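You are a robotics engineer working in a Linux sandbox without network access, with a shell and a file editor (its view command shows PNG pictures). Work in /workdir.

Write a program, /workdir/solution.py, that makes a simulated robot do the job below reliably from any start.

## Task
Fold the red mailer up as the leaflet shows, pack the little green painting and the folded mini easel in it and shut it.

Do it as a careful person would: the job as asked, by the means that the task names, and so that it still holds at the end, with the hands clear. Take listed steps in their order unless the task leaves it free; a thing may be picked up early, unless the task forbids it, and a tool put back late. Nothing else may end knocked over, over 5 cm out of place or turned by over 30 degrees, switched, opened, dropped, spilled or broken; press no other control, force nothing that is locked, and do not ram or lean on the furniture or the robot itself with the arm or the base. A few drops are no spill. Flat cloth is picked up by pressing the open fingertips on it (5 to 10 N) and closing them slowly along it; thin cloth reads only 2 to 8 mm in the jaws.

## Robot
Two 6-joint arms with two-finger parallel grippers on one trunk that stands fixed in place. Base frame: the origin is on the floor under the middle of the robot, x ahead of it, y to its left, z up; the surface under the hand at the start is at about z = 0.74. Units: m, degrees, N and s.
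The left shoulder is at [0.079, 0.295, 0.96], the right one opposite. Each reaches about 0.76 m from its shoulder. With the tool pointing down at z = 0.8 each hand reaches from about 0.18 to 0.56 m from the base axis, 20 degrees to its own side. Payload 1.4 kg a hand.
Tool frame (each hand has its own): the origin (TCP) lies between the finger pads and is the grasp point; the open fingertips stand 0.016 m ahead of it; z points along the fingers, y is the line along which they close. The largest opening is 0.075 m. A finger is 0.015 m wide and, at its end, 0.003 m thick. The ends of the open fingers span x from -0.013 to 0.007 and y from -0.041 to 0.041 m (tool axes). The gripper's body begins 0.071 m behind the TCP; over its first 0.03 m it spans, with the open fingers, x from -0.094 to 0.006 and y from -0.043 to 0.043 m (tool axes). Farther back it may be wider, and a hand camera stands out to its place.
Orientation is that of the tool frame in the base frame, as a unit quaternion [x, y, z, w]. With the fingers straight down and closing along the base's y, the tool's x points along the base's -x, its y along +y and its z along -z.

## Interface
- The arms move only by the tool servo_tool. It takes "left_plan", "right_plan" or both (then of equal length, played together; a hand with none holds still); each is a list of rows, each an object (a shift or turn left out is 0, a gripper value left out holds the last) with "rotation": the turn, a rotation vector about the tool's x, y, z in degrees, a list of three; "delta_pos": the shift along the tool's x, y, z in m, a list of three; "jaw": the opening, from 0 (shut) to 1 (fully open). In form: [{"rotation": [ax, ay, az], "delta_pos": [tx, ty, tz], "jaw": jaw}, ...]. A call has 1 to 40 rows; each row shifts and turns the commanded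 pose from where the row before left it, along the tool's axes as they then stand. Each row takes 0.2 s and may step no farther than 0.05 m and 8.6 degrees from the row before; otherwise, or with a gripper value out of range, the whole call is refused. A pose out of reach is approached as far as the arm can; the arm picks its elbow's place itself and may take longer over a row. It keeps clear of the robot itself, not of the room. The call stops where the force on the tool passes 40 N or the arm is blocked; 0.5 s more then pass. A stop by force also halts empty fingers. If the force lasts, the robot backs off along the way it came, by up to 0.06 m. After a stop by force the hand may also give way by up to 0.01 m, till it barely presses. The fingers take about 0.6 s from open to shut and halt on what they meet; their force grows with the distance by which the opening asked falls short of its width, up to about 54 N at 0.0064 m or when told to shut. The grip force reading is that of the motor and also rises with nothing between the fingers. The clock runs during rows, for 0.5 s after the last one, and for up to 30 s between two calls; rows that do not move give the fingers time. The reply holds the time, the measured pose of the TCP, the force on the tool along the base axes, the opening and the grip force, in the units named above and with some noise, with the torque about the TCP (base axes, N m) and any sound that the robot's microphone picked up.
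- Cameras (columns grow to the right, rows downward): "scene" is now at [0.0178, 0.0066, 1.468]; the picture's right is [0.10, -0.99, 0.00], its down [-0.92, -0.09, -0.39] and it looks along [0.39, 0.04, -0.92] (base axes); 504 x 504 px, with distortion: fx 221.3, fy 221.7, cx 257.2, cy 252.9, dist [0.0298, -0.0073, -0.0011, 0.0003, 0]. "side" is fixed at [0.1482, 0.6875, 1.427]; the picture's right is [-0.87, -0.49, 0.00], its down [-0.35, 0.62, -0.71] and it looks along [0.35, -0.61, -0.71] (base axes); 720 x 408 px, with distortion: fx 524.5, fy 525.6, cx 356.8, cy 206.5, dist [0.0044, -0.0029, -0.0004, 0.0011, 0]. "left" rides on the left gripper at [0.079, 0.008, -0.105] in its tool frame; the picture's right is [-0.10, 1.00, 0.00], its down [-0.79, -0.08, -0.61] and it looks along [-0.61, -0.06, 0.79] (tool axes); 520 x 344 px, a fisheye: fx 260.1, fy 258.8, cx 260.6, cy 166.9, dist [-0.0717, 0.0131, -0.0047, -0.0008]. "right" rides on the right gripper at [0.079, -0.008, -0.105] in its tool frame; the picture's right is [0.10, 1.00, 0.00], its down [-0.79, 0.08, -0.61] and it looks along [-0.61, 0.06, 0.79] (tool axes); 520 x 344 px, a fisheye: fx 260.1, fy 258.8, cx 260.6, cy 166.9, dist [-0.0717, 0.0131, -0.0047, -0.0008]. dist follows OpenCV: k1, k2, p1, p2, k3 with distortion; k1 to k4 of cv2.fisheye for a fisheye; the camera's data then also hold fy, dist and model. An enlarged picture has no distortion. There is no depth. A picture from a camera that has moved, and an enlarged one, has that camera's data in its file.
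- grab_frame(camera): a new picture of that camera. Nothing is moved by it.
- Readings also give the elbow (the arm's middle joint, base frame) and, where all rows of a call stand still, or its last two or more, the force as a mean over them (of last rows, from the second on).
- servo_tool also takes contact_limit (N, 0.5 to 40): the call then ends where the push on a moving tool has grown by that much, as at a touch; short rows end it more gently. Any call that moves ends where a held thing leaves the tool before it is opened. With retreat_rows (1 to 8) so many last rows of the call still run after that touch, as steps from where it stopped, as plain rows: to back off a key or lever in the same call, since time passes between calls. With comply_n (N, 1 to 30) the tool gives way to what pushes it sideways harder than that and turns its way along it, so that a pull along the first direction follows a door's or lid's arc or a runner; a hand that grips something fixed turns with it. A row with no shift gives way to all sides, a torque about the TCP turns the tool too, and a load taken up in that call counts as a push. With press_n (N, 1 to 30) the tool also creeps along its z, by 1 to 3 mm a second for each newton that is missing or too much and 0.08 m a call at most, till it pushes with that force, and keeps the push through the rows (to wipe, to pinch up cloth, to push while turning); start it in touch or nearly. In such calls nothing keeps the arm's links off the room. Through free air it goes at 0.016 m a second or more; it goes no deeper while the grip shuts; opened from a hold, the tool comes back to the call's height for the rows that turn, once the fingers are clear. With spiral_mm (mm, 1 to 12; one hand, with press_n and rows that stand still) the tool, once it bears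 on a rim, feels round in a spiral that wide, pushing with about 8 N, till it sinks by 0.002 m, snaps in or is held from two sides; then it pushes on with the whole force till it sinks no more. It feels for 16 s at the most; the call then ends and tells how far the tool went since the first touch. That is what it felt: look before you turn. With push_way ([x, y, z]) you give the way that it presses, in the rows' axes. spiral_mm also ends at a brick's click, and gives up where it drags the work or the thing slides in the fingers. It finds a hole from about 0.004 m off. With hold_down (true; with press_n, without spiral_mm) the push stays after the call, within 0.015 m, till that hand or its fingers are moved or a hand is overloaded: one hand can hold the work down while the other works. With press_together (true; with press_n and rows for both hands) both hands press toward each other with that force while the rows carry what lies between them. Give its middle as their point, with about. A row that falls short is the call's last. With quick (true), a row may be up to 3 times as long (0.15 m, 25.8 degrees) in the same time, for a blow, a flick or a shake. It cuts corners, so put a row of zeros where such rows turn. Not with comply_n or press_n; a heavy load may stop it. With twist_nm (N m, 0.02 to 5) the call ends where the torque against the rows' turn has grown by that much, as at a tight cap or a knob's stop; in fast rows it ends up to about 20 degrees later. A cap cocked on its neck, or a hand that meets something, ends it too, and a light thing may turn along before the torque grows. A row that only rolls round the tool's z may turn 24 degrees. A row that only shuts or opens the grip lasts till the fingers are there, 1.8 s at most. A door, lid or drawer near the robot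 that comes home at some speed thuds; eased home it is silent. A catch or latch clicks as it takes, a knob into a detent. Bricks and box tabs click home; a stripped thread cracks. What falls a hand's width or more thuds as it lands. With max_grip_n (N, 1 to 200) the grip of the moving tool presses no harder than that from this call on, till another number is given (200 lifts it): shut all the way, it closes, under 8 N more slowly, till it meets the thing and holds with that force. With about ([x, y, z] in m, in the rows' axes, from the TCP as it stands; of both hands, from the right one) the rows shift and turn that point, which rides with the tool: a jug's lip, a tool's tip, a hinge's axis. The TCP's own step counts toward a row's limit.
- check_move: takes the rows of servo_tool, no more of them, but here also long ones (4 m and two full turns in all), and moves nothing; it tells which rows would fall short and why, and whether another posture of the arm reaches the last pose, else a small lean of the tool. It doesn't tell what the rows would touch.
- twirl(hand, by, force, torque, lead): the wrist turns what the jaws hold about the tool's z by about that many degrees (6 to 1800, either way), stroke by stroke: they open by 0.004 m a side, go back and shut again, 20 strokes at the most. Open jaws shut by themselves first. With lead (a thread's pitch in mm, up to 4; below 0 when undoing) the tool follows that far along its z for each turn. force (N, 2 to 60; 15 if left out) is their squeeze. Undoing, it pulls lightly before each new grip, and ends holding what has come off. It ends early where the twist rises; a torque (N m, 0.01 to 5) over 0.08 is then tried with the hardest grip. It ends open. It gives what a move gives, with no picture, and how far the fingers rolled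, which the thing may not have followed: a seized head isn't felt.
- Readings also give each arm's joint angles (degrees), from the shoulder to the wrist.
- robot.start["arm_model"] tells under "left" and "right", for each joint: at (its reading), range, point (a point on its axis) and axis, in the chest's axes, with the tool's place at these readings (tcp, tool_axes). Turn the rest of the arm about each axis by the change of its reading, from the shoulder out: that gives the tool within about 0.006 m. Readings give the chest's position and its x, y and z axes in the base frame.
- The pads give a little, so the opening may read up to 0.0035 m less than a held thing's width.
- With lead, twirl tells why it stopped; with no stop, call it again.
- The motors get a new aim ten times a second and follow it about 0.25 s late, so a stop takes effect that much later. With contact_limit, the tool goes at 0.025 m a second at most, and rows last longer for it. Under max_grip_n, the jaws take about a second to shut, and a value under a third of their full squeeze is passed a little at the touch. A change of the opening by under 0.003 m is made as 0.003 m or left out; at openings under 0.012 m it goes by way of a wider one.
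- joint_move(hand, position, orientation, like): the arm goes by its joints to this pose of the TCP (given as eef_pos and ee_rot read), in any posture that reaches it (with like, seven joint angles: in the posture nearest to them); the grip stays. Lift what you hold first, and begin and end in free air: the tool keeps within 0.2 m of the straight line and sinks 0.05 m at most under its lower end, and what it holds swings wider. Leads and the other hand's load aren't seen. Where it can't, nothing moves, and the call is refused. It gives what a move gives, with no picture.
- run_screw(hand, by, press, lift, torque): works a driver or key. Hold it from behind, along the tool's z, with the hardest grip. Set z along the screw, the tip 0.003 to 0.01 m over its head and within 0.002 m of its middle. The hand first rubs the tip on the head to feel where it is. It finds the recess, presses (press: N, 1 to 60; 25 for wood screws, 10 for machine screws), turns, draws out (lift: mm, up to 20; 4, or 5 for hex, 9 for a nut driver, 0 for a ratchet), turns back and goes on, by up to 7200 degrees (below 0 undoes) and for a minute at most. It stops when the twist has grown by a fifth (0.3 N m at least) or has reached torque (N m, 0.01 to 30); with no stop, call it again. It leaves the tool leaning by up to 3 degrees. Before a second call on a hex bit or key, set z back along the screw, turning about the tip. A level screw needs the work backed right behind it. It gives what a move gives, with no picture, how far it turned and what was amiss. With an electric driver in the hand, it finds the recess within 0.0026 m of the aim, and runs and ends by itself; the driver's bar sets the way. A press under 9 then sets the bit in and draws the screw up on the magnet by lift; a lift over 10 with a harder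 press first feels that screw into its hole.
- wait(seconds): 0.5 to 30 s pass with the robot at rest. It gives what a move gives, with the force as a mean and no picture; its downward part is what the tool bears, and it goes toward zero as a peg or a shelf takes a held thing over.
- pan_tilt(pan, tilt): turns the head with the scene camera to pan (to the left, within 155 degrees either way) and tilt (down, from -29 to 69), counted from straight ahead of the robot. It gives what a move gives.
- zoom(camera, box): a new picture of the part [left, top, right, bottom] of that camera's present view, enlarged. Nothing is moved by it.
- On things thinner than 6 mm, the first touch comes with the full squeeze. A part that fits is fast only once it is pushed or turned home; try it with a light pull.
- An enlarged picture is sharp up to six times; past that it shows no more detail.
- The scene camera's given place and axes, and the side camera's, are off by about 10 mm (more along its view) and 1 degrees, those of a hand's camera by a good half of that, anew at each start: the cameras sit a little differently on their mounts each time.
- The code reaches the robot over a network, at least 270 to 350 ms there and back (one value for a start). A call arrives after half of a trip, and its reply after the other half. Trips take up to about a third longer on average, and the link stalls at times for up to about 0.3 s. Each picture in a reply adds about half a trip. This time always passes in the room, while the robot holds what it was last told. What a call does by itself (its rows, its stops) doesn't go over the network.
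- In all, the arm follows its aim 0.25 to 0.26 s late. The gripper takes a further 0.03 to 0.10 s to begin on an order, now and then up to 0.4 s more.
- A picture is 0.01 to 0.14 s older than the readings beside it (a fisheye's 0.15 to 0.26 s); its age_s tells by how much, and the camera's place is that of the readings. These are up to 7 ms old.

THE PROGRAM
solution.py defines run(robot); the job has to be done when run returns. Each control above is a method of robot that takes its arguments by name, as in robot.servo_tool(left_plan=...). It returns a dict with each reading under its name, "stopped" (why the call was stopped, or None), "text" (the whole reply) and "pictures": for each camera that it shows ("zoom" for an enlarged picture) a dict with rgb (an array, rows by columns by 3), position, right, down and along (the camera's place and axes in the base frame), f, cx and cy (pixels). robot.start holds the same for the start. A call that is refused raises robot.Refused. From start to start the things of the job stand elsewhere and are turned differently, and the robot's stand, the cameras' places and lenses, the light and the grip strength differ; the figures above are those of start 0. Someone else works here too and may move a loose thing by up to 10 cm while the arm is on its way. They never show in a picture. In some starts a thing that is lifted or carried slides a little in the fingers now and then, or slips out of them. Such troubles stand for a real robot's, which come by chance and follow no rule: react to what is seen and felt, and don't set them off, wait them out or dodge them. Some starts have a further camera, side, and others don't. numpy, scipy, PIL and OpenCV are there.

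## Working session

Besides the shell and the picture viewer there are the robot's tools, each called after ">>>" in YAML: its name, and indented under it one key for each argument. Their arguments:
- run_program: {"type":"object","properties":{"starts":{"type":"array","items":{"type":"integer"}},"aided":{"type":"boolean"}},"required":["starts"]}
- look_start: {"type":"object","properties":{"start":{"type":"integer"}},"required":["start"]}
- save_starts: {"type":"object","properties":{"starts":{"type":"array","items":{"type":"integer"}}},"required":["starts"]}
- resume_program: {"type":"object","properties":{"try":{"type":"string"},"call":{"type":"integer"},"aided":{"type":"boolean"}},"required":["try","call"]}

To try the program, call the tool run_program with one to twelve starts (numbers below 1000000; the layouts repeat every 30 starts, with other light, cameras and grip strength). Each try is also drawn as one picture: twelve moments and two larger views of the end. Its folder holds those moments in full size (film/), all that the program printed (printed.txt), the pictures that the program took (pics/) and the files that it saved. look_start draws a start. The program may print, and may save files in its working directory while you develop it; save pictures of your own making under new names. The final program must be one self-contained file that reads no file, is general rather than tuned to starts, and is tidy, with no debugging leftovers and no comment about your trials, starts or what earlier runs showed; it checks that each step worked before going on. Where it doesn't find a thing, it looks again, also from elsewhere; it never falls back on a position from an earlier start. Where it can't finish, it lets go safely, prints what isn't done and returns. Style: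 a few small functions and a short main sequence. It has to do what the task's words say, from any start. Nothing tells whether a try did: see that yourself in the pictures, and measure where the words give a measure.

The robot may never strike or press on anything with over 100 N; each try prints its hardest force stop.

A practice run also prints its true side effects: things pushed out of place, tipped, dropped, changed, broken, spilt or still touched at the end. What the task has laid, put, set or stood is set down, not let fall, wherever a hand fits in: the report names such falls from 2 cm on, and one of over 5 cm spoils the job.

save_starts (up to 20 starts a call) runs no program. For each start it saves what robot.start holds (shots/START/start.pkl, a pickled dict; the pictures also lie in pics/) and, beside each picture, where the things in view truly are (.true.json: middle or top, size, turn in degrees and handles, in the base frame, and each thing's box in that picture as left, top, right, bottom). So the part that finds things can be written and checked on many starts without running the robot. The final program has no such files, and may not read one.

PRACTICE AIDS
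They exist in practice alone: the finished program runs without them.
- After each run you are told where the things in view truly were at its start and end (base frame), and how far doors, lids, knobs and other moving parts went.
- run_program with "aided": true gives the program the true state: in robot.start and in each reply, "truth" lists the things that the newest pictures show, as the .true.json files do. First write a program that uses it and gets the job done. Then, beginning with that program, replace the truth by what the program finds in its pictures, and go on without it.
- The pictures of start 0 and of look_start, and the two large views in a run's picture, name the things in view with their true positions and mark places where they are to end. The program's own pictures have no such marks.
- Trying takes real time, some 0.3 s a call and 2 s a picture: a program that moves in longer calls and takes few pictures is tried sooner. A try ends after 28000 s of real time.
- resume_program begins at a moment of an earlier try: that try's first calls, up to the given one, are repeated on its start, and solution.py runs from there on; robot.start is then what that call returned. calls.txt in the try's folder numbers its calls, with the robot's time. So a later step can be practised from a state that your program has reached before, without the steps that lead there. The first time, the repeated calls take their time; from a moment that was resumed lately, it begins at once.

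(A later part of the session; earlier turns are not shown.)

>>> run_program:
  starts: [150,155,157,158,162,163,167,173,176,179,156,153]
  aided: true

```text
start 150: the program ran to its end; ended at 1310 s after 643 calls; force stops 2, the hardest at 40 N; side effects: none; picture: runs/112_start150/film.png
truly, at the start (base frame, m): red mailer middle [0.389, 0.192, 0.741], turned -138.0 degrees; little green painting middle [0.347, -0.11, 0.748], turned -13.0 degrees; red mailer inside top [0.392, 0.189, 0.743], turned -138.0 degrees; folded mini easel middle [0.502, -0.123, 0.749], turned -153.0 degrees; red mailer right front ear middle [0.251, 0.182, 0.741], turned to -0.0 degrees (shut 90.0, open 0.0); red mailer right outer wall middle [0.301, 0.113, 0.741], turned to -0.0 degrees (shut 90.0, open 0.0); red mailer right wall top middle [0.276, 0.091, 0.741], turned to 0.0 degrees (shut 90.0, open 0.0); red mailer right inner wall middle [0.252, 0.07, 0.741], turned to 0.0 degrees (shut 90.0, open 0.0); red mailer front wall middle [0.332, 0.256, 0.741], turned to 0.0 degrees (shut 90.0, open 0.0); red mailer right back ear middle [0.363, 0.055, 0.741], turned to 0.0 degrees (shut 90.0, open 0.0); red mailer back wall middle [0.446, 0.127, 0.741], turned to -0.0 degrees (shut 90.0, open 0.0); red mailer left front ear middle [0.415, 0.328, 0.741], turned to -0.0 degrees (shut 90.0, open 0.0); red mailer left outer wall middle [0.478, 0.27, 0.741], turned to -0.0 degrees (shut 90.0, open 0.0); red mailer right lid wing middle [0.429, -0.002, 0.741], turned to 0.0 degrees (shut 90.0, open 0.0); red mailer lid middle [0.502, 0.064, 0.741], turned to -0.0 degrees (shut 90.0, open 0.0); red mailer left back ear middle [0.528, 0.201, 0.741], turned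 to 0.0 degrees (shut 90.0, open 0.0)
truly, at the end (base frame, m): red mailer middle [0.401, 0.004, 0.741], turned -89.0 degrees; little green painting middle [0.398, -0.028, 0.751], turned -88.0 degrees; red mailer inside top [0.405, 0.004, 0.743], turned -89.0 degrees; folded mini easel middle [0.407, 0.037, 0.752], turned -89.0 degrees; catch beaker middle [0.335, 0.465, 0.775], turned -90.0 degrees; thumb nut middle [0.431, 0.465, 0.757], turned -90.0 degrees; thumb nut middle [0.483, 0.465, 0.757], turned -90.0 degrees; spacer tube middle [0.529, 0.465, 0.787], turned -90.0 degrees; peg board middle [0.505, 0.465, 0.753], turned -90.0 degrees; drain hopper middle [0.335, 0.69, 0.765], turned -90.0 degrees; spacer tube middle [0.579, 0.465, 0.787], turned -90.0 degrees; red mailer left wall top middle [0.399, 0.089, 0.801], turned to 81.8 degrees (shut 90.0, open 0.0); red mailer left front ear middle [0.367, 0.089, 0.77], turned to 89.5 degrees (shut 90.0, open 0.0); red mailer right wall top middle [0.402, -0.081, 0.801], turned to 87.5 degrees (shut 90.0, open 0.0); red mailer left outer wall middle [0.399, 0.093, 0.771], turned to 89.6 degrees (shut 90.0, open 0.0); red mailer right front ear middle [0.37, -0.082, 0.77], turned to 89.5 degrees (shut 90.0, open 0.0)
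truly, parts that move: red mailer right front ear turns from 90 (shut) to 0 (open) degrees: -0 at the start, -64.3 to 172 on the way, 89.5 at the end; red mailer right outer wall turns from 90 (shut) to 0 (open) degrees: -0 at the start, -0 to 90.5 on the way, 89.5 at the end; red mailer right wall top turns from 90 (shut) to 0 (open) degrees: 0 at the start, 0 to 95.3 on the way, 87.5 at the end; red mailer right inner wall turns from 90 (shut) to 0 (open) degrees: 0 at the start, 0 to 111.5 on the way, 91.8 at the end; red mailer front wall turns from 90 (shut) to 0 (open) degrees: 0 at the start, 0 to 156.6 on the way, 89.3 at the end; red mailer right back ear turns from 90 (shut) to 0 (open) degrees: 0 at the start, -0.1 to 172 on the way, 89.5 at the end; red mailer back wall turns from 90 (shut) to 0 (open) degrees: -0 at the start, -0.1 to 92.4 on the way, 90.9 at the end; red mailer left front ear turns from 90 (shut) to 0 (open) degrees: -0 at the start, -64.3 to 172 on the way, 89.5 at the end
Trying again: the fingers do not get down beside the painting.
Trying again: the left wing is not folded onto the lid.

start 155: the program ran to its end; ended at 1209 s after 555 calls; force stops 0; side effects: none; picture: runs/112_start155/film.png
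truly, at the start (base frame, m): red mailer middle [0.384, 0.215, 0.741], turned -75.0 degrees; little green painting middle [0.294, -0.011, 0.748], turned -44.0 degrees; red mailer inside top [0.388, 0.216, 0.743], turned -75.0 degrees; folded mini easel middle [0.467, -0.094, 0.749], turned -11.0 degrees; red mailer left front ear middle [0.274, 0.299, 0.741], turned to -0.0 degrees (shut 90.0, open 0.0); red mailer left outer wall middle [0.353, 0.329, 0.741], turned to -0.0 degrees (shut 90.0, open 0.0); red mailer left wall top middle [0.344, 0.361, 0.741], turned to 0.0 degrees (shut 90.0, open 0.0); red mailer front wall middle [0.302, 0.192, 0.741], turned to 0.0 degrees (shut 90.0, open 0.0); red mailer left inner wall middle [0.336, 0.392, 0.741], turned to 0.0 degrees (shut 90.0, open 0.0); red mailer left back ear middle [0.437, 0.344, 0.741], turned to 0.0 degrees (shut 90.0, open 0.0); catch beaker middle [0.285, 0.465, 0.775], turned -90.0 degrees; red mailer back wall middle [0.468, 0.238, 0.741], turned to -0.0 degrees (shut 90.0, open 0.0); thumb nut middle [0.381, 0.465, 0.757], turned -90.0 degrees; thumb nut middle [0.433, 0.465, 0.757], turned -90.0 degrees; red mailer right front ear middle [0.332, 0.087, 0.741], turned to -0.0 degrees (shut 90.0, open 0.0); spacer tube middle [0.479, 0.465, 0.787], turned -90.0 degrees
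truly, at the end (base frame, m): red mailer middle [0.419, -0.001, 0.741], turned -90.0 degrees; little green painting middle [0.418, -0.032, 0.751], turned -86.0 degrees; red mailer inside top [0.423, -0.001, 0.743], turned -90.0 degrees; folded mini easel middle [0.427, 0.032, 0.752], turned -86.0 degrees; catch beaker middle [0.285, 0.465, 0.775], turned -90.0 degrees; thumb nut middle [0.381, 0.465, 0.757], turned -90.0 degrees; thumb nut middle [0.433, 0.465, 0.757], turned -90.0 degrees; spacer tube middle [0.479, 0.465, 0.787], turned -90.0 degrees; peg board middle [0.455, 0.465, 0.753], turned -90.0 degrees; spacer tube middle [0.529, 0.465, 0.787], turned -90.0 degrees; drain hopper middle [0.285, 0.69, 0.765], turned -90.0 degrees; poured clock face middle [0.565, -0.585, 0.788], turned -90.0 degrees; red mailer left wall top middle [0.418, 0.085, 0.801], turned to 82.5 degrees (shut 90.0, open 0.0); round rest middle [0.565, -0.585, 0.762], turned -90.0 degrees; red mailer left front ear middle [0.386, 0.084, 0.77], turned to 89.5 degrees (shut 90.0, open 0.0); red mailer right wall top middle [0.419, -0.086, 0.801], turned to 88.5 degrees (shut 90.0, open 0.0)
truly, parts that move: red mailer left front ear turns from 90 (shut) to 0 (open) degrees: -0 at the start, -75 to 172 on the way, 89.5 at the end; red mailer left outer wall turns from 90 (shut) to 0 (open) degrees: -0 at the start, -0 to 90.5 on the way, 89.6 at the end; red mailer left wall top turns from 90 (shut) to 0 (open) degrees: 0 at the start, -0.1 to 98.2 on the way, 82.5 at the end; red mailer front wall turns from 90 (shut) to 0 (open) degrees: 0 at the start, 0 to 159.9 on the way, 89.3 at the end; red mailer left inner wall turns from 90 (shut) to 0 (open) degrees: 0 at the start, -0.1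 to 108.4 on the way, 96.8 at the end; red mailer left back ear turns from 90 (shut) to 0 (open) degrees: 0 at the start, 0 to 172 on the way, 89.5 at the end; red mailer back wall turns from 90 (shut) to 0 (open) degrees: -0 at the start, -0 to 92.4 on the way, 90.9 at the end; red mailer right front ear turns from 90 (shut) to 0 (open) degrees: -0 at the start, -75 to 172 on the way, 89.5 at the end

start 157: the program ran to its end; ended at 1156 s after 563 calls; force stops 0; side effects: none; picture: runs/112_start157/film.png
truly, at the start (base frame, m): red mailer middle [0.374, 0.071, 0.741], turned -69.0 degrees; little green painting middle [0.409, -0.216, 0.748], turned 157.0 degrees; red mailer inside top [0.378, 0.073, 0.743], turned -69.0 degrees; folded mini easel middle [0.616, -0.144, 0.749], turned -81.0 degrees; red mailer front wall middle [0.294, 0.041, 0.741], turned to 0.0 degrees (shut 90.0, open 0.0); red mailer right front ear middle [0.335, -0.062, 0.741], turned to -0.0 degrees (shut 90.0, open 0.0); red mailer left front ear middle [0.256, 0.143, 0.741], turned to -0.0 degrees (shut 90.0, open 0.0); red mailer left outer wall middle [0.332, 0.182, 0.741], turned to -0.0 degrees (shut 90.0, open 0.0); red mailer left wall top middle [0.32, 0.212, 0.741], turned to 0.0 degrees (shut 90.0, open 0.0); red mailer right inner wall middle [0.44, -0.099, 0.741], turned to 0.0 degrees (shut 90.0, open 0.0); red mailer right wall top middle [0.428, -0.069, 0.741], turned to 0.0 degrees (shut 90.0, open 0.0); red mailer back wall middle [0.455, 0.102, 0.741], turned to -0.0 degrees (shut 90.0, open 0.0); red mailer right outer wall middle [0.417, -0.039, 0.741], turned to -0.0 degrees (shut 90.0, open 0.0); red mailer left back ear middle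 [0.414, 0.204, 0.741], turned to 0.0 degrees (shut 90.0, open 0.0); red mailer left inner wall middle [0.308, 0.242, 0.741], turned to 0.0 degrees (shut 90.0, open 0.0); red mailer right back ear middle [0.493, -0.001, 0.741], turned to 0.0 degrees (shut 90.0, open 0.0)
truly, at the end (base frame, m): red mailer middle [0.415, 0.003, 0.741], turned -91.0 degrees; little green painting middle [0.416, -0.029, 0.751], turned 94.0 degrees; red mailer inside top [0.419, 0.003, 0.743], turned -91.0 degrees; folded mini easel middle [0.425, 0.034, 0.752], turned -92.0 degrees; catch beaker middle [0.335, 0.365, 0.775], turned -90.0 degrees; thumb nut middle [0.431, 0.365, 0.757], turned -90.0 degrees; drain hopper middle [0.335, 0.59, 0.765], turned -90.0 degrees; thumb nut middle [0.483, 0.365, 0.757], turned -90.0 degrees; spacer tube middle [0.529, 0.365, 0.787], turned -90.0 degrees; peg board middle [0.505, 0.365, 0.753], turned -90.0 degrees; spacer tube middle [0.579, 0.365, 0.787], turned -90.0 degrees; red mailer left wall top middle [0.417, 0.088, 0.801], turned to 87.4 degrees (shut 90.0, open 0.0); red mailer left front ear middle [0.386, 0.089, 0.77], turned to 89.5 degrees (shut 90.0, open 0.0); red mailer right wall top middle [0.413, -0.082, 0.801], turned to 87.5 degrees (shut 90.0, open 0.0); red mailer left outer wall middle [0.417, 0.092, 0.771], turned to 89.5 degrees (shut 90.0, open 0.0); red mailer right front ear middle [0.382, -0.081, 0.77], turned to 89.5 degrees (shut 90.0, open 0.0)
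truly, parts that move: red mailer front wall turns from 90 (shut) to 0 (open) degrees: 0 at the start, 0 to 158.7 on the way, 89.3 at the end; red mailer right front ear turns from 90 (shut) to 0 (open) degrees: -0 at the start, -71.2 to 172 on the way, 89.5 at the end; red mailer left front ear turns from 90 (shut) to 0 (open) degrees: -0 at the start, -71.2 to 172 on the way, 89.5 at the end; red mailer left outer wall turns from 90 (shut) to 0 (open) degrees: -0 at the start, -0.1 to 90.5 on the way, 89.5 at the end; red mailer left wall top turns from 90 (shut) to 0 (open) degrees: 0 at the start, -0.1 to 98.2 on the way, 87.4 at the end; red mailer right inner wall turns from 90 (shut) to 0 (open) degrees: 0 at the start, 0 to 109.1 on the way, 91.8 at the end; red mailer right wall top turns from 90 (shut) to 0 (open) degrees: 0 at the start, 0 to 90.7 on the way, 87.5 at the end; red mailer back wall turns from 90 (shut) to 0 (open) degrees: -0 at the start, -0 to 92.4 on the way, 90.9 at the end

start 158: the program ran to its end; ended at 1406 s after 657 calls; force stops 1, the hardest at 40 N; side effects: none; picture: runs/112_start158/film.png
truly, at the start (base frame, m): red mailer middle [0.522, 0.159, 0.741], turned 149.0 degrees; little green painting middle [0.355, -0.166, 0.748], turned -46.0 degrees; red mailer inside top [0.52, 0.155, 0.743], turned 149.0 degrees; folded mini easel middle [0.646, -0.095, 0.749], turned 149.0 degrees; red mailer right back ear middle [0.385, 0.143, 0.741], turned to 0.0 degrees (shut 90.0, open 0.0); red mailer right wall top middle [0.393, 0.236, 0.741], turned to 0.0 degrees (shut 90.0, open 0.0); red mailer right inner wall middle [0.365, 0.253, 0.741], turned to 0.0 degrees (shut 90.0, open 0.0);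 red mailer right outer wall middle [0.421, 0.219, 0.741], turned to -0.0 degrees (shut 90.0, open 0.0); red mailer right lid wing middle [0.35, 0.063, 0.741], turned to 0.0 degrees (shut 90.0, open 0.0); red mailer back wall middle [0.478, 0.085, 0.741], turned to -0.0 degrees (shut 90.0, open 0.0); red mailer right front ear middle [0.472, 0.288, 0.741], turned to -0.0 degrees (shut 90.0, open 0.0); red mailer lid middle [0.435, 0.013, 0.741], turned to -0.0 degrees (shut 90.0, open 0.0); catch beaker middle [0.335, 0.415, 0.775], turned -90.0 degrees; red mailer front wall middle [0.566, 0.232, 0.741], turned to 0.0 degrees (shut 90.0, open 0.0); thumb nut middle [0.431, 0.415, 0.757], turned -90.0 degrees; red mailer tuck flap middle [0.393, -0.057, 0.741], turned to -0.0 degrees (shut 90.0, open 0.0)
truly, at the end (base frame, m): red mailer middle [0.405, 0.014, 0.741], turned -90.0 degrees; little green painting middle [0.408, -0.022, 0.751], turned -84.0 degrees; red mailer inside top [0.409, 0.014, 0.743], turned -90.0 degrees; folded mini easel middle [0.401, 0.04, 0.752], turned 92.0 degrees; catch beaker middle [0.335, 0.415, 0.775], turned -90.0 degrees; thumb nut middle [0.431, 0.415, 0.757], turned -90.0 degrees; drain hopper middle [0.335, 0.64, 0.765], turned -90.0 degrees; thumb nut middle [0.483, 0.415, 0.757], turned -90.0 degrees; spacer tube middle [0.529, 0.415, 0.787], turned -90.0 degrees; peg board middle [0.505, 0.415, 0.753], turned -90.0 degrees; spacer tube middle [0.579, 0.415, 0.787], turned -90.0 degrees; red mailer left wall top middle [0.405, 0.099, 0.801], turned to 84.4 degrees (shut 90.0, open 0.0); red mailer left front ear middle [0.373, 0.099, 0.77], turned to 89.6 degrees (shut 90.0, open 0.0); red mailer left outer wall middle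 [0.405, 0.102, 0.771], turned to 89.6 degrees (shut 90.0, open 0.0); red mailer left inner wall middle [0.405, 0.095, 0.772], turned to 94.8 degrees (shut 90.0, open 0.0); red mailer right wall top middle [0.405, -0.072, 0.8], turned to 91.3 degrees (shut 90.0, open 0.0)
truly, parts that move: red mailer right back ear turns from 90 (shut) to 0 (open) degrees: 0 at the start, 0 to 172 on the way, 89.5 at the end; red mailer right wall top turns from 90 (shut) to 0 (open) degrees: 0 at the start, -0.4 to 96.9 on the way, 91.3 at the end; red mailer right inner wall turns from 90 (shut) to 0 (open) degrees: 0 at the start, 0 to 110.3 on the way, 88 at the end; red mailer right outer wall turns from 90 (shut) to 0 (open) degrees: -0 at the start, -0.2 to 90.5 on the way, 89.5 at the end; red mailer right lid wing turns from 90 (shut) to 0 (open) degrees: 0 at the start, -1.9 to 172 on the way, 101.4 at the end; red mailer back wall turns from 90 (shut) to 0 (open) degrees: -0 at the start, -0.1 to 92.4 on the way, 90.9 at the end; red mailer right front ear turns from 90 (shut) to 0 (open) degrees: -0 at the start, -76.4 to 172 on the way, 89.5 at the end; red mailer lid turns from 90 (shut) to 0 (open) degrees: -0 at the start, -3 to 91.5 on the way, 91.5 at the end

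start 162: the program ran to its end; ended at 1310 s after 639 calls; force stops 1, the hardest at 40 N; side effects: none; picture: runs/112_start162/film.png
truly, at the start (base frame, m): red mailer middle [0.404, 0.097, 0.741], turned -74.0 degrees; little green painting middle [0.337, -0.159, 0.748], turned 163.0 degrees; red mailer inside top [0.408, 0.098, 0.743], turned -74.0 degrees; folded mini easel middle [0.527, -0.196, 0.749], turned -141.0 degrees; red mailer left front ear middle [0.292, 0.179, 0.741], turned to -0.0 degrees (shut 90.0, open 0.0); red mailer front wall middle [0.322, 0.073, 0.741], turned to 0.0 degrees (shut 90.0, open 0.0); red mailer left outer wall middle [0.371, 0.21, 0.741], turned to -0.0 degrees (shut 90.0, open 0.0); red mailer left wall top middle [0.362, 0.242, 0.741], turned to 0.0 degrees (shut 90.0, open 0.0); red mailer left inner wall middle [0.353, 0.273, 0.741], turned to 0.0 degrees (shut 90.0, open 0.0); red mailer right front ear middle [0.353, -0.032, 0.741], turned to -0.0 degrees (shut 90.0, open 0.0); red mailer left back ear middle [0.455, 0.226, 0.741], turned to 0.0 degrees (shut 90.0, open 0.0); red mailer back wall middle [0.487, 0.121, 0.741], turned to -0.0 degrees (shut 90.0, open 0.0); red mailer right outer wall middle [0.437, -0.016, 0.741], turned to -0.0 degrees (shut 90.0, open 0.0); red mailer right wall top middle [0.446, -0.048, 0.741], turned to 0.0 degrees (shut 90.0, open 0.0); red mailer right back ear middle [0.516, 0.015, 0.741], turned to 0.0 degrees (shut 90.0, open 0.0); red mailer right inner wall middle [0.455, -0.079, 0.741], turned to 0.0 degrees (shut 90.0, open 0.0)
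truly, at the end (base frame, m): red mailer middle [0.391, 0.001, 0.741], turned -90.0 degrees; little green painting middle [0.395, -0.031, 0.751], turned 95.0 degrees; red mailer inside top [0.395, 0.001, 0.743], turned -90.0 degrees; folded mini easel middle [0.4, 0.033, 0.752], turned -91.0 degrees; catch beaker middle [0.335, 0.415, 0.775], turned -90.0 degrees; thumb nut middle [0.431, 0.415, 0.757], turned -90.0 degrees; thumb nut middle [0.483, 0.415, 0.757], turned -90.0 degrees; drain hopper middle [0.335, 0.64, 0.765], turned -90.0 degrees; spacer tube middle [0.529, 0.415, 0.787], turned -90.0 degrees; peg board middle [0.505, 0.415, 0.753], turned -90.0 degrees; spacer tube middle [0.579, 0.415, 0.787], turned -90.0 degrees; red mailer left wall top middle [0.391, 0.087, 0.801], turned to 84.7 degrees (shut 90.0, open 0.0); red mailer right wall top middle [0.39, -0.084, 0.801], turned to 89.5 degrees (shut 90.0, open 0.0); red mailer left front ear middle [0.359, 0.087, 0.77], turned to 89.5 degrees (shut 90.0, open 0.0); red mailer right front ear middle [0.358, -0.083, 0.77], turned to 89.5 degrees (shut 90.0, open 0.0); red mailer left outer wall middle [0.391, 0.09, 0.771], turned to 89.5 degrees (shut 90.0, open 0.0)
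truly, parts that move: red mailer left front ear turns from 90 (shut) to 0 (open) degrees: -0 at the start, -66.7 to 172 on the way, 89.5 at the end; red mailer front wall turns from 90 (shut) to 0 (open) degrees: 0 at the start, 0 to 157.3 on the way, 89.3 at the end; red mailer left outer wall turns from 90 (shut) to 0 (open) degrees: -0 at the start, -0 to 90.5 on the way, 89.5 at the end; red mailer left wall top turns from 90 (shut) to 0 (open) degrees: 0 at the start, -0.1 to 98.1 on the way, 84.7 at the end; red mailer left inner wall turns from 90 (shut) to 0 (open) degrees: 0 at the start, -0.1 to 104.6 on the way, 94.5 at the end; red mailer right front ear turns from 90 (shut) to 0 (open) degrees: -0 at the start, -66.7 to 172 on the way, 89.5 at the end; red mailer left back ear turns from 90 (shut) to 0 (open) degrees: 0 at the start, 0 to 172 on the way, 89.5 at the end; red mailer back wall turns from 90 (shut) to 0 (open) degrees: -0 at the start, -0 to 92.4 on the way, 90.9 at the end
Trying again: the easel is not in the hand.
Trying again: the painting is not in the hand.
Trying again: the easel is not in the hand.

start 163: the program ran to its end; ended at 1256 s after 594 calls; force stops 0; side effects: none; picture: runs/112_start163/film.png
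truly, at the start (base frame, m): red mailer middle [0.462, 0.108, 0.741], turned -71.0 degrees; little green painting middle [0.419, -0.216, 0.748], turned -75.0 degrees; red mailer inside top [0.466, 0.109, 0.743], turned -71.0 degrees; folded mini easel middle [0.533, -0.232, 0.749], turned 112.0 degrees; red mailer front wall middle [0.381, 0.079, 0.741], turned to 0.0 degrees (shut 90.0, open 0.0); red mailer left front ear middle [0.346, 0.183, 0.741], turned to -0.0 degrees (shut 90.0, open 0.0); red mailer left outer wall middle [0.423, 0.219, 0.741], turned to -0.0 degrees (shut 90.0, open 0.0); red mailer right front ear middle [0.419, -0.024, 0.741], turned to -0.0 degrees (shut 90.0, open 0.0); red mailer left wall top middle [0.412, 0.25, 0.741], turned to 0.0 degrees (shut 90.0, open 0.0); red mailer left inner wall middle [0.401, 0.281, 0.741], turned to 0.0 degrees (shut 90.0, open 0.0); red mailer right outer wall middle [0.501, -0.003, 0.741], turned to -0.0 degrees (shut 90.0, open 0.0); red mailer back wall middle [0.543, 0.137, 0.741], turned to -0.0 degrees (shut 90.0, open 0.0); red mailer left back ear middle [0.505, 0.24, 0.741], turned to 0.0 degrees (shut 90.0, open 0.0); red mailer right wall top middle [0.512, -0.034, 0.741], turned to 0.0 degrees (shut 90.0, open 0.0); catch beaker middle [0.385, 0.365, 0.775], turned -90.0 degrees; red mailer right inner wall middle [0.523, -0.065, 0.741], turned to 0.0 degrees (shut 90.0, open 0.0)
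truly, at the end (base frame, m): red mailer middle [0.396, 0.011, 0.741], turned -92.0 degrees; little green painting middle [0.403, -0.026, 0.751], turned -89.0 degrees; red mailer inside top [0.4, 0.011, 0.743], turned -92.0 degrees; folded mini easel middle [0.395, 0.04, 0.752], turned 90.0 degrees; catch beaker middle [0.385, 0.365, 0.775], turned -90.0 degrees; drain hopper middle [0.385, 0.59, 0.765], turned -90.0 degrees; thumb nut middle [0.481, 0.365, 0.757], turned -90.0 degrees; thumb nut middle [0.533, 0.365, 0.757], turned -90.0 degrees; spacer tube middle [0.579, 0.365, 0.787], turned -90.0 degrees; peg board middle [0.555, 0.365, 0.753], turned -90.0 degrees; red mailer left wall top middle [0.398, 0.097, 0.801], turned to 81.7 degrees (shut 90.0, open 0.0); red mailer left front ear middle [0.366, 0.097, 0.77], turned to 89.5 degrees (shut 90.0, open 0.0); red mailer left outer wall middle [0.398, 0.1, 0.771], turned to 89.6 degrees (shut 90.0, open 0.0); red mailer left inner wall middle [0.398, 0.093, 0.772], turned to 97.5 degrees (shut 90.0, open 0.0); red mailer right wall top middle [0.394, -0.074, 0.8], turned to 90.5 degrees (shut 90.0, open 0.0); red mailer left lid wing middle [0.399, 0.083, 0.777], turned to 103.3 degrees (shut 90.0, open 0.0)
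truly, parts that move: red mailer front wall turns from 90 (shut) to 0 (open) degrees: 0 at the start, 0 to 154.7 on the way, 89.3 at the end; red mailer left front ear turns from 90 (shut) to 0 (open) degrees: -0 at the start, -58.2 to 172 on the way, 89.5 at the end; red mailer left outer wall turns from 90 (shut) to 0 (open) degrees: -0 at the start, -0.1 to 90.4 on the way, 89.6 at the end; red mailer right front ear turns from 90 (shut) to 0 (open) degrees: -0 at the start, -58.2 to 172 on the way, 89.5 at the end; red mailer left wall top turns from 90 (shut) to 0 (open) degrees: 0 at the start, -0.1 to 98.2 on the way, 81.7 at the end; red mailer left inner wall turns from 90 (shut) to 0 (open) degrees: 0 at the start, 0 to 106.3 on the way, 97.5 at the end; red mailer right outer wall turns from 90 (shut) to 0 (open) degrees: -0 at the start, -0.1 to 90.5 on the way, 89.5 at the end; red mailer back wall turns from 90 (shut) to 0 (open) degrees: -0 at the start, -0 to 92.4 on the way, 90.9 at the end

start 167: the program ran to its end; ended at 1304 s after 619 calls; force stops 0; side effects: none; picture: runs/112_start167/film.png
truly, at the start (base frame, m): red mailer middle [0.39, 0.097, 0.741], turned -169.0 degrees; little green painting middle [0.296, -0.206, 0.748], turned -31.0 degrees; red mailer inside top [0.391, 0.093, 0.743], turned -169.0 degrees; folded mini easel middle [0.437, -0.234, 0.749], turned 113.0 degrees; red mailer right outer wall middle [0.274, 0.075, 0.741], turned to -0.0 degrees (shut 90.0, open 0.0); red mailer tuck flap middle [0.436, -0.15, 0.741], turned to -0.0 degrees (shut 90.0, open 0.0); red mailer right lid wing middle [0.324, -0.09, 0.741], turned to 0.0 degrees (shut 90.0, open 0.0); red mailer right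 wall top middle [0.242, 0.069, 0.741], turned to -0.0 degrees (shut 90.0, open 0.0); red mailer right back ear middle [0.298, -0.007, 0.741], turned to 0.0 degrees (shut 90.0, open 0.0); red mailer back wall middle [0.406, 0.012, 0.741], turned to -0.0 degrees (shut 90.0, open 0.0); red mailer right front ear middle [0.267, 0.16, 0.741], turned to -0.0 degrees (shut 90.0, open 0.0); red mailer front wall middle [0.374, 0.181, 0.741], turned to 0.0 degrees (shut 90.0, open 0.0); red mailer lid middle [0.421, -0.071, 0.741], turned to -0.0 degrees (shut 90.0, open 0.0); red mailer right inner wall middle [0.21, 0.063, 0.741], turned to -0.0 degrees (shut 90.0, open 0.0); red mailer left outer wall middle [0.506, 0.118, 0.741], turned to -0.0 degrees (shut 90.0, open 0.0); red mailer left back ear middle [0.514, 0.034, 0.741], turned to 0.0 degrees (shut 90.0, open 0.0)
truly, at the end (base frame, m): red mailer middle [0.41, 0.01, 0.741], turned -91.0 degrees; little green painting middle [0.408, -0.028, 0.751], turned -92.0 degrees; red mailer inside top [0.414, 0.01, 0.743], turned -91.0 degrees; folded mini easel middle [0.408, 0.038, 0.752], turned 91.0 degrees; catch beaker middle [0.335, 0.365, 0.775], turned -90.0 degrees; drain hopper middle [0.335, 0.59, 0.765], turned -90.0 degrees; thumb nut middle [0.431, 0.365, 0.757], turned -90.0 degrees; thumb nut middle [0.483, 0.365, 0.757], turned -90.0 degrees; spacer tube middle [0.529, 0.365, 0.787], turned -90.0 degrees; peg board middle [0.505, 0.365, 0.753], turned -90.0 degrees; spacer tube middle [0.579, 0.365, 0.787], turned -90.0 degrees; red mailer left wall top middle [0.411, 0.095, 0.801], turned to 86.2 degrees (shut 90.0, open 0.0); red mailer left front ear middle [0.379, 0.095, 0.77], turned to 89.5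 degrees (shut 90.0, open 0.0); red mailer left outer wall middle [0.411, 0.098, 0.771], turned to 89.5 degrees (shut 90.0, open 0.0); red mailer left inner wall middle [0.411, 0.091, 0.772], turned to 93.1 degrees (shut 90.0, open 0.0); red mailer right wall top middle [0.409, -0.076, 0.801], turned to 87.3 degrees (shut 90.0, open 0.0)
truly, parts that move: red mailer right outer wall turns from 90 (shut) to 0 (open) degrees: -0 at the start, -0.1 to 90.5 on the way, 89.5 at the end; red mailer tuck flap turns from 90 (shut) to 0 (open) degrees: -0 at the start, -0.4 to 115.7 on the way, 88.1 at the end; red mailer right lid wing turns from 90 (shut) to 0 (open) degrees: 0 at the start, -1.5 to 172 on the way, 103.1 at the end; red mailer right wall top turns from 90 (shut) to 0 (open) degrees: -0 at the start, -0.3 to 90.7 on the way, 87.3 at the end; red mailer right back ear turns from 90 (shut) to 0 (open) degrees: 0 at the start, 0 to 172 on the way, 89.5 at the end; red mailer back wall turns from 90 (shut) to 0 (open) degrees: -0 at the start, -0 to 92.4 on the way, 90.9 at the end; red mailer right front ear turns from 90 (shut) to 0 (open) degrees: -0 at the start, -68.9 to 172 on the way, 89.5 at the end; red mailer front wall turns from 90 (shut) to 0 (open) degrees: 0 at the start, -0.1 to 158 on the way, 89.3 at the end
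Trying again: the painting is no longer where it was.

start 173: the program ran to its end; ended at 1351 s after 640 calls; force stops 0; side effects: none; picture: runs/112_start173/film.png
truly, at the start (base frame, m): red mailer middle [0.477, 0.085, 0.741], turned 19.0 degrees; little green painting middle [0.408, -0.145, 0.748], turned -145.0 degrees; red mailer inside top [0.476, 0.089, 0.743], turned 19.0 degrees; folded mini easel middle [0.538, -0.124, 0.749], turned -174.0 degrees; red mailer left back ear middle [0.345, 0.128, 0.741], turned to 0.0 degrees (shut 90.0, open 0.0); red mailer left lid wing middle [0.327, 0.214, 0.741], turned to 0.0 degrees (shut 90.0, open 0.0); red mailer back wall middle [0.448, 0.166, 0.741], turned to -0.0 degrees (shut 90.0, open 0.0); red mailer lid middle [0.42, 0.246, 0.741], turned to -0.0 degrees (shut 90.0, open 0.0); red mailer left outer wall middle [0.366, 0.046, 0.741], turned to -0.0 degrees (shut 90.0, open 0.0); red mailer left wall top middle [0.335, 0.035, 0.741], turned to 0.0 degrees (shut 90.0, open 0.0); red mailer left inner wall middle [0.304, 0.024, 0.741], turned to 0.0 degrees (shut 90.0, open 0.0); red mailer tuck flap middle [0.393, 0.322, 0.741], turned to -0.0 degrees (shut 90.0, open 0.0); red mailer right lid wing middle [0.513, 0.279, 0.741], turned to 0.0 degrees (shut 90.0, open 0.0); red mailer right back ear middle [0.552, 0.201, 0.741], turned to 0.0 degrees (shut 90.0, open 0.0); red mailer left front ear middle [0.402, -0.031, 0.741], turned to -0.0 degrees (shut 90.0, open 0.0); red mailer front wall middle [0.506, 0.004, 0.741], turned to 0.0 degrees (shut 90.0, open 0.0)
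truly, at the end (base frame, m): red mailer middle [0.395, 0.006, 0.741], turned -92.0 degrees; little green painting middle [0.403, -0.03, 0.751], turned -95.0 degrees; red mailer inside top [0.399, 0.006, 0.743], turned -92.0 degrees; folded mini easel middle [0.394, 0.035, 0.752], turned 91.0 degrees; catch beaker middle [0.335, 0.465, 0.775], turned -90.0 degrees; thumb nut middle [0.431, 0.465, 0.757], turned -90.0 degrees; thumb nut middle [0.483, 0.465, 0.757], turned -90.0 degrees; spacer tube middle [0.529, 0.465, 0.787], turned -90.0 degrees; peg board middle [0.505, 0.465, 0.753], turned -90.0 degrees; drain hopper middle [0.335, 0.69, 0.765], turned -90.0 degrees; spacer tube middle [0.579, 0.465, 0.787], turned -90.0 degrees; red mailer left wall top middle [0.399, 0.091, 0.801], turned to 82.5 degrees (shut 90.0, open 0.0); red mailer left front ear middle [0.367, 0.093, 0.77], turned to 89.5 degrees (shut 90.0, open 0.0); red mailer left outer wall middle [0.399, 0.095, 0.771], turned to 89.6 degrees (shut 90.0, open 0.0); red mailer right wall top middle [0.392, -0.079, 0.801], turned to 79.8 degrees (shut 90.0, open 0.0); red mailer left inner wall middle [0.399, 0.088, 0.772], turned to 96.8 degrees (shut 90.0, open 0.0)
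truly, parts that move: red mailer left back ear turns from 90 (shut) to 0 (open) degrees: 0 at the start, 0 to 172 on the way, 89.5 at the end; red mailer left lid wing turns from 90 (shut) to 0 (open) degrees: 0 at the start, -1.5 to 172 on the way, 103.2 at the end; red mailer back wall turns from 90 (shut) to 0 (open) degrees: -0 at the start, -0.1 to 92.4 on the way, 90.9 at the end; red mailer lid turns from 90 (shut) to 0 (open) degrees: -0 at the start, -2.7 to 91.5 on the way, 91.5 at the end; red mailer left outer wall turns from 90 (shut) to 0 (open) degrees: -0 at the start, -0 to 90.4 on the way, 89.6 at the end; red mailer left wall top turns from 90 (shut) to 0 (open) degrees: 0 at the start, -0.4 to 98.8 on the way, 82.5 at the end; red mailer left inner wall turns from 90 (shut) to 0 (open) degrees: 0 at the start, 0 to 101.6 on the way, 96.8 at the end; red mailer tuck flap turns from 90 (shut) to 0 (open) degrees: -0 at the start, -0 to 115.7 on the way, 88.1 at the end

start 176: the program ran to its end; ended at 1345 s after 632 calls; force stops 1, the hardest at 40 N; side effects: none; picture: runs/112_start176/film.png
truly, at the start (base frame, m): red mailer middle [0.479, -0.042, 0.741], turned 28.0 degrees; little green painting middle [0.405, -0.289, 0.748], turned -106.0 degrees; red mailer inside top [0.477, -0.038, 0.743], turned 28.0 degrees; folded mini easel middle [0.592, -0.23, 0.749], turned 96.0 degrees; drain hopper middle [0.335, 0.54, 0.765], turned -90.0 degrees; catch beaker middle [0.335, 0.315, 0.775], turned -90.0 degrees; thumb nut middle [0.431, 0.315, 0.757], turned -90.0 degrees; thumb nut middle [0.483, 0.315, 0.757], turned -90.0 degrees; spacer tube middle [0.529, 0.315, 0.787], turned -90.0 degrees; peg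 board middle [0.505, 0.315, 0.753], turned -90.0 degrees; red mailer left inner wall middle [0.318, -0.129, 0.741], turned to 0.0 degrees (shut 90.0, open 0.0); red mailer left front ear middle [0.423, -0.168, 0.741], turned to -0.0 degrees (shut 90.0, open 0.0); red mailer left wall top middle [0.346, -0.114, 0.741], turned to 0.0 degrees (shut 90.0, open 0.0); spacer tube middle [0.579, 0.315, 0.787], turned -90.0 degrees; red mailer left outer wall middle [0.375, -0.098, 0.741], turned to -0.0 degrees (shut 90.0, open 0.0); red mailer left back ear middle [0.342, -0.02, 0.741], turned to 0.0 degrees (shut 90.0, open 0.0)
truly, at the end (base frame, m): red mailer middle [0.408, 0.009, 0.741], turned -93.0 degrees; little green painting middle [0.418, -0.026, 0.751], turned -87.0 degrees; red mailer inside top [0.412, 0.009, 0.743], turned -93.0 degrees; folded mini easel middle [0.409, 0.035, 0.752], turned 90.0 degrees; catch beaker middle [0.335, 0.315, 0.775], turned -90.0 degrees; drain hopper middle [0.335, 0.54, 0.765], turned -90.0 degrees; thumb nut middle [0.431, 0.315, 0.757], turned -90.0 degrees; thumb nut middle [0.483, 0.315, 0.757], turned -90.0 degrees; spacer tube middle [0.529, 0.315, 0.787], turned -90.0 degrees; peg board middle [0.505, 0.315, 0.753], turned -90.0 degrees; spacer tube middle [0.579, 0.315, 0.787], turned -90.0 degrees; red mailer left wall top middle [0.411, 0.094, 0.801], turned to 81.0 degrees (shut 90.0, open 0.0); red mailer left front ear middle [0.379, 0.096, 0.77], turned to 89.5 degrees (shut 90.0, open 0.0); red mailer left outer wall middle [0.411, 0.098, 0.771], turned to 89.6 degrees (shut 90.0, open 0.0); red mailer right wall top middle [0.404, -0.076, 0.801], turned to 89.1 degrees (shut 90.0, open 0.0); red mailer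 left inner wall middle [0.411, 0.091, 0.773], turned to 98.2 degrees (shut 90.0, open 0.0)
truly, parts that move: red mailer left inner wall turns from 90 (shut) to 0 (open) degrees: 0 at the start, 0 to 109.5 on the way, 98.2 at the end; red mailer left front ear turns from 90 (shut) to 0 (open) degrees: -0 at the start, -71.5 to 172 on the way, 89.5 at the end; red mailer left wall top turns from 90 (shut) to 0 (open) degrees: 0 at the start, -0.3 to 98.2 on the way, 81 at the end; red mailer left outer wall turns from 90 (shut) to 0 (open) degrees: -0 at the start, -0.1 to 90.5 on the way, 89.6 at the end; red mailer left back ear turns from 90 (shut) to 0 (open) degrees: 0 at the start, 0 to 172 on the way, 89.5 at the end; red mailer tuck flap turns from 90 (shut) to 0 (open) degrees: -0 at the start, -0 to 115.7 on the way, 88.1 at the end; red mailer front wall turns from 90 (shut) to 0 (open) degrees: 0 at the start, 0 to 158.8 on the way, 89.4 at the end; red mailer back wall turns from 90 (shut) to 0 (open) degrees: -0 at the start, -0.1 to 92.4 on the way, 90.9 at the end

start 179: the program ran to its end; ended at 1151 s after 553 calls; force stops 0; side effects: none; picture: runs/112_start179/film.png
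truly, at the start (base frame, m): red mailer middle [0.443, -0.004, 0.741], turned -86.0 degrees; little green painting middle [0.659, -0.191, 0.748], turned 83.0 degrees; red mailer inside top [0.447, -0.003, 0.743], turned -86.0 degrees; folded mini easel middle [0.664, -0.301, 0.749], turned -21.0 degrees; red mailer left front ear middle [0.351, 0.1, 0.741], turned to -0.0 degrees (shut 90.0, open 0.0); red mailer left outer wall middle [0.435, 0.114, 0.741], turned to -0.0 degrees (shut 90.0, open 0.0); red mailer front wall middle [0.358, -0.009, 0.741], turned to 0.0 degrees (shut 90.0, open 0.0); red mailer left wall top middle [0.433, 0.147, 0.741], turned to 0.0 degrees (shut 90.0, open 0.0); red mailer left inner wall middle [0.431, 0.179, 0.741], turned to 0.0 degrees (shut 90.0, open 0.0); red mailer left back ear middle [0.52, 0.112, 0.741], turned to 0.0 degrees (shut 90.0, open 0.0); red mailer right front ear middle [0.366, -0.119, 0.741], turned to -0.0 degrees (shut 90.0, open 0.0); red mailer back wall middle [0.529, 0.002, 0.741], turned to -0.0 degrees (shut 90.0, open 0.0); red mailer right outer wall middle [0.451, -0.121, 0.741], turned to -0.0 degrees (shut 90.0, open 0.0); catch beaker middle [0.435, 0.365, 0.775], turned -90.0 degrees; red mailer left lid wing middle [0.608, 0.106, 0.741], turned to 0.0 degrees (shut 90.0, open 0.0); red mailer right wall top middle [0.453, -0.154, 0.741], turned to 0.0 degrees (shut 90.0, open 0.0)
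truly, at the end (base frame, m): red mailer middle [0.427, 0.003, 0.741], turned -89.0 degrees; little green painting middle [0.429, -0.029, 0.751], turned 95.0 degrees; red mailer inside top [0.431, 0.003, 0.743], turned -89.0 degrees; folded mini easel middle [0.435, 0.036, 0.752], turned -87.0 degrees; catch beaker middle [0.435, 0.365, 0.775], turned -90.0 degrees; drain hopper middle [0.435, 0.59, 0.765], turned -90.0 degrees; thumb nut middle [0.531, 0.365, 0.757], turned -90.0 degrees; thumb nut middle [0.583, 0.365, 0.757], turned -90.0 degrees; red mailer left wall top middle [0.425, 0.088, 0.801], turned to 82.1 degrees (shut 90.0, open 0.0); spacer tube middle [0.629, 0.365, 0.787], turned -90.0 degrees; peg board middle [0.605, 0.365, 0.753], turned -90.0 degrees; red mailer left front ear middle [0.393, 0.088, 0.77], turned to 89.5 degrees (shut 90.0, open 0.0); red mailer left outer wall middle [0.425, 0.092, 0.771], turned to 89.6 degrees (shut 90.0, open 0.0); red mailer right wall top middle [0.429, -0.082, 0.801], turned to 87.8 degrees (shut 90.0, open 0.0); red mailer left inner wall middle [0.425, 0.085, 0.772], turned to 97.2 degrees (shut 90.0, open 0.0); red mailer right front ear middle [0.397, -0.083, 0.77], turned to 89.5 degrees (shut 90.0, open 0.0)
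truly, parts that move: red mailer left front ear turns from 90 (shut) to 0 (open) degrees: -0 at the start, -75.3 to 172 on the way, 89.5 at the end; red mailer left outer wall turns from 90 (shut) to 0 (open) degrees: -0 at the start, -0 to 90.5 on the way, 89.6 at the end; red mailer front wall turns from 90 (shut) to 0 (open) degrees: 0 at the start, 0 to 160 on the way, 89.3 at the end; red mailer left wall top turns from 90 (shut) to 0 (open) degrees: 0 at the start, 0 to 98.3 on the way, 82.1 at the end; red mailer left inner wall turns from 90 (shut) to 0 (open) degrees: 0 at the start, 0 to 105.6 on the way, 97.2 at the end; red mailer left back ear turns from 90 (shut) to 0 (open) degrees: 0 at the start, 0 to 172 on the way, 89.5 at the end; red mailer right front ear turns from 90 (shut) to 0 (open) degrees: -0 at the start, -75.3 to 172 on the way, 89.5 at the end; red mailer back wall turns from 90 (shut) to 0 (open) degrees: -0 at the start, -0 to 92.4 on the way, 90.9 at the end

start 156: the program ran to its end; ended at 1254 s after 599 calls; force stops 1, the hardest at 40 N; side effects: none; picture: runs/112_start156/film.png
truly, at the start (base frame, m): red mailer middle [0.366, 0.111, 0.741], turned -90.0 degrees; little green painting middle [0.324, -0.174, 0.748], turned 96.0 degrees; red mailer inside top [0.37, 0.111, 0.743], turned -90.0 degrees; folded mini easel middle [0.523, -0.134, 0.749], turned -38.0 degrees; red mailer front wall middle [0.28, 0.112, 0.741], turned to 0.0 degrees (shut 90.0, open 0.0); red mailer left front ear middle [0.282, 0.222, 0.741], turned to -0.0 degrees (shut 90.0, open 0.0); red mailer left outer wall middle [0.367, 0.229, 0.741], turned to -0.0 degrees (shut 90.0, open 0.0); red mailer left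 wall top middle [0.367, 0.262, 0.741], turned to 0.0 degrees (shut 90.0, open 0.0); red mailer left inner wall middle [0.367, 0.295, 0.741], turned to 0.0 degrees (shut 90.0, open 0.0); red mailer right front ear middle [0.281, 0.002, 0.741], turned to -0.0 degrees (shut 90.0, open 0.0); red mailer back wall middle [0.452, 0.111, 0.741], turned to -0.0 degrees (shut 90.0, open 0.0); red mailer left back ear middle [0.451, 0.221, 0.741], turned to 0.0 degrees (shut 90.0, open 0.0); red mailer right outer wall middle [0.365, -0.007, 0.741], turned to -0.0 degrees (shut 90.0, open 0.0); red mailer right wall top middle [0.365, -0.039, 0.741], turned to 0.0 degrees (shut 90.0, open 0.0); red mailer right back ear middle [0.45, 0.001, 0.741], turned to 0.0 degrees (shut 90.0, open 0.0); catch beaker middle [0.335, 0.415, 0.775], turned -90.0 degrees
truly, at the end (base frame, m): red mailer middle [0.407, 0.005, 0.741], turned -87.0 degrees; little green painting middle [0.412, -0.024, 0.751], turned 95.0 degrees; red mailer inside top [0.411, 0.006, 0.743], turned -87.0 degrees; folded mini easel middle [0.413, 0.039, 0.752], turned -86.0 degrees; catch beaker middle [0.335, 0.415, 0.775], turned -90.0 degrees; thumb nut middle [0.431, 0.415, 0.757], turned -90.0 degrees; drain hopper middle [0.335, 0.64, 0.765], turned -90.0 degrees; thumb nut middle [0.483, 0.415, 0.757], turned -90.0 degrees; spacer tube middle [0.529, 0.415, 0.787], turned -90.0 degrees; peg board middle [0.505, 0.415, 0.753], turned -90.0 degrees; spacer tube middle [0.579, 0.415, 0.787], turned -90.0 degrees; red mailer left wall top middle [0.403, 0.091, 0.8], turned to 91.5 degrees (shut 90.0, open 0.0); red mailer left front ear middle [0.372, 0.089, 0.77], turned to 89.5 degrees (shut 90.0, open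 0.0); red mailer right wall top middle [0.411, -0.08, 0.801], turned to 89.5 degrees (shut 90.0, open 0.0); red mailer left outer wall middle [0.403, 0.094, 0.771], turned to 89.5 degrees (shut 90.0, open 0.0); red mailer right front ear middle [0.379, -0.081, 0.77], turned to 89.5 degrees (shut 90.0, open 0.0)
truly, parts that move: red mailer front wall turns from 90 (shut) to 0 (open) degrees: 0 at the start, 0 to 160 on the way, 89.3 at the end; red mailer left front ear turns from 90 (shut) to 0 (open) degrees: -0 at the start, -75.3 to 172 on the way, 89.5 at the end; red mailer left outer wall turns from 90 (shut) to 0 (open) degrees: -0 at the start, -0.1 to 90.5 on the way, 89.5 at the end; red mailer left wall top turns from 90 (shut) to 0 (open) degrees: 0 at the start, -0.1 to 98.2 on the way, 91.5 at the end; red mailer left inner wall turns from 90 (shut) to 0 (open) degrees: 0 at the start, 0 to 104 on the way, 87.8 at the end; red mailer right front ear turns from 90 (shut) to 0 (open) degrees: -0 at the start, -75.3 to 172 on the way, 89.5 at the end; red mailer back wall turns from 90 (shut) to 0 (open) degrees: -0 at the start, -0.1 to 92.4 on the way, 90.9 at the end; red mailer left back ear turns from 90 (shut) to 0 (open) degrees: 0 at the start, 0 to 172 on the way, 89.5 at the end
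Trying again: stopped in row 7 (left hand): the force on the tool passed its limit at 40 N (the readings are from after the stop); the commanded pose is now the measured one.
Trying again: the easel is not in the hand.

start 153: the program ran to its end; ended at 1197 s after 558 calls; force stops 0; side effects: none; picture: runs/112_start153/film.png
truly, at the start (base frame, m): red mailer middle [0.398, 0.115, 0.741], turned -72.0 degrees; little green painting middle [0.334, -0.217, 0.748], turned 57.0 degrees; red mailer inside top [0.402, 0.116, 0.743], turned -72.0 degrees; folded mini easel middle [0.616, -0.11, 0.749], turned -168.0 degrees; red mailer left outer wall middle [0.361, 0.227, 0.741], turned to -0.0 degrees (shut 90.0, open 0.0); red mailer left front ear middle [0.283, 0.193, 0.741], turned to -0.0 degrees (shut 90.0, open 0.0); red mailer front wall middle [0.316, 0.088, 0.741], turned to 0.0 degrees (shut 90.0, open 0.0); red mailer left wall top middle [0.351, 0.258, 0.741], turned to 0.0 degrees (shut 90.0, open 0.0); red mailer left back ear middle [0.444, 0.245, 0.741], turned to 0.0 degrees (shut 90.0, open 0.0); red mailer left inner wall middle [0.341, 0.289, 0.741], turned to 0.0 degrees (shut 90.0, open 0.0); red mailer back wall middle [0.48, 0.141, 0.741], turned to -0.0 degrees (shut 90.0, open 0.0); catch beaker middle [0.335, 0.365, 0.775], turned -90.0 degrees; red mailer right outer wall middle [0.434, 0.003, 0.741], turned to -0.0 degrees (shut 90.0, open 0.0); red mailer right front ear middle [0.351, -0.016, 0.741], turned to -0.0 degrees (shut 90.0, open 0.0); thumb nut middle [0.431, 0.365, 0.757], turned -90.0 degrees; red mailer left lid wing middle [0.53, 0.262, 0.741], turned to 0.0 degrees (shut 90.0, open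 0.0)
truly, at the end (base frame, m): red mailer middle [0.398, 0.007, 0.741], turned -90.0 degrees; little green painting middle [0.406, -0.03, 0.751], turned 92.0 degrees; red mailer inside top [0.402, 0.007, 0.743], turned -90.0 degrees; folded mini easel middle [0.401, 0.036, 0.752], turned 87.0 degrees; catch beaker middle [0.335, 0.365, 0.775], turned -90.0 degrees; drain hopper middle [0.335, 0.59, 0.765], turned -90.0 degrees; thumb nut middle [0.431, 0.365, 0.757], turned -90.0 degrees; thumb nut middle [0.483, 0.365, 0.757], turned -90.0 degrees; spacer tube middle [0.529, 0.365, 0.787], turned -90.0 degrees; peg board middle [0.505, 0.365, 0.753], turned -90.0 degrees; spacer tube middle [0.579, 0.365, 0.787], turned -90.0 degrees; red mailer left wall top middle [0.398, 0.093, 0.801], turned to 82.4 degrees (shut 90.0, open 0.0); red mailer left front ear middle [0.366, 0.093, 0.77], turned to 89.5 degrees (shut 90.0, open 0.0); red mailer left outer wall middle [0.398, 0.096, 0.771], turned to 89.6 degrees (shut 90.0, open 0.0); red mailer right wall top middle [0.397, -0.078, 0.801], turned to 90.5 degrees (shut 90.0, open 0.0); red mailer left inner wall middle [0.398, 0.089, 0.772], turned to 96.8 degrees (shut 90.0, open 0.0)
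truly, parts that move: red mailer left outer wall turns from 90 (shut) to 0 (open) degrees: -0 at the start, -0 to 90.5 on the way, 89.6 at the end; red mailer left front ear turns from 90 (shut) to 0 (open) degrees: -0 at the start, -62.7 to 172 on the way, 89.5 at the end; red mailer front wall turns from 90 (shut) to 0 (open) degrees: 0 at the start, 0 to 156.1 on the way, 89.3 at the end; red mailer left wall top turns from 90 (shut) to 0 (open) degrees: 0 at the start, -0.2 to 98.2 on the way, 82.4 at the end; red mailer left back ear turns from 90 (shut) to 0 (open) degrees: 0 at the start, -0.1 to 172 on the way, 89.5 at the end; red mailer left inner wall turns from 90 (shut) to 0 (open) degrees: 0 at the start, -0.1 to 105 on the way, 96.8 at the end; red mailer back wall turns from 90 (shut) to 0 (open) degrees: -0 at the start, -0 to 92.4 on the way, 90.9 at the end; red mailer right outer wall turns from 90 (shut) to 0 (open) degrees: -0 at the start, -0 to 90.5 on the way, 89.5 at the end
```

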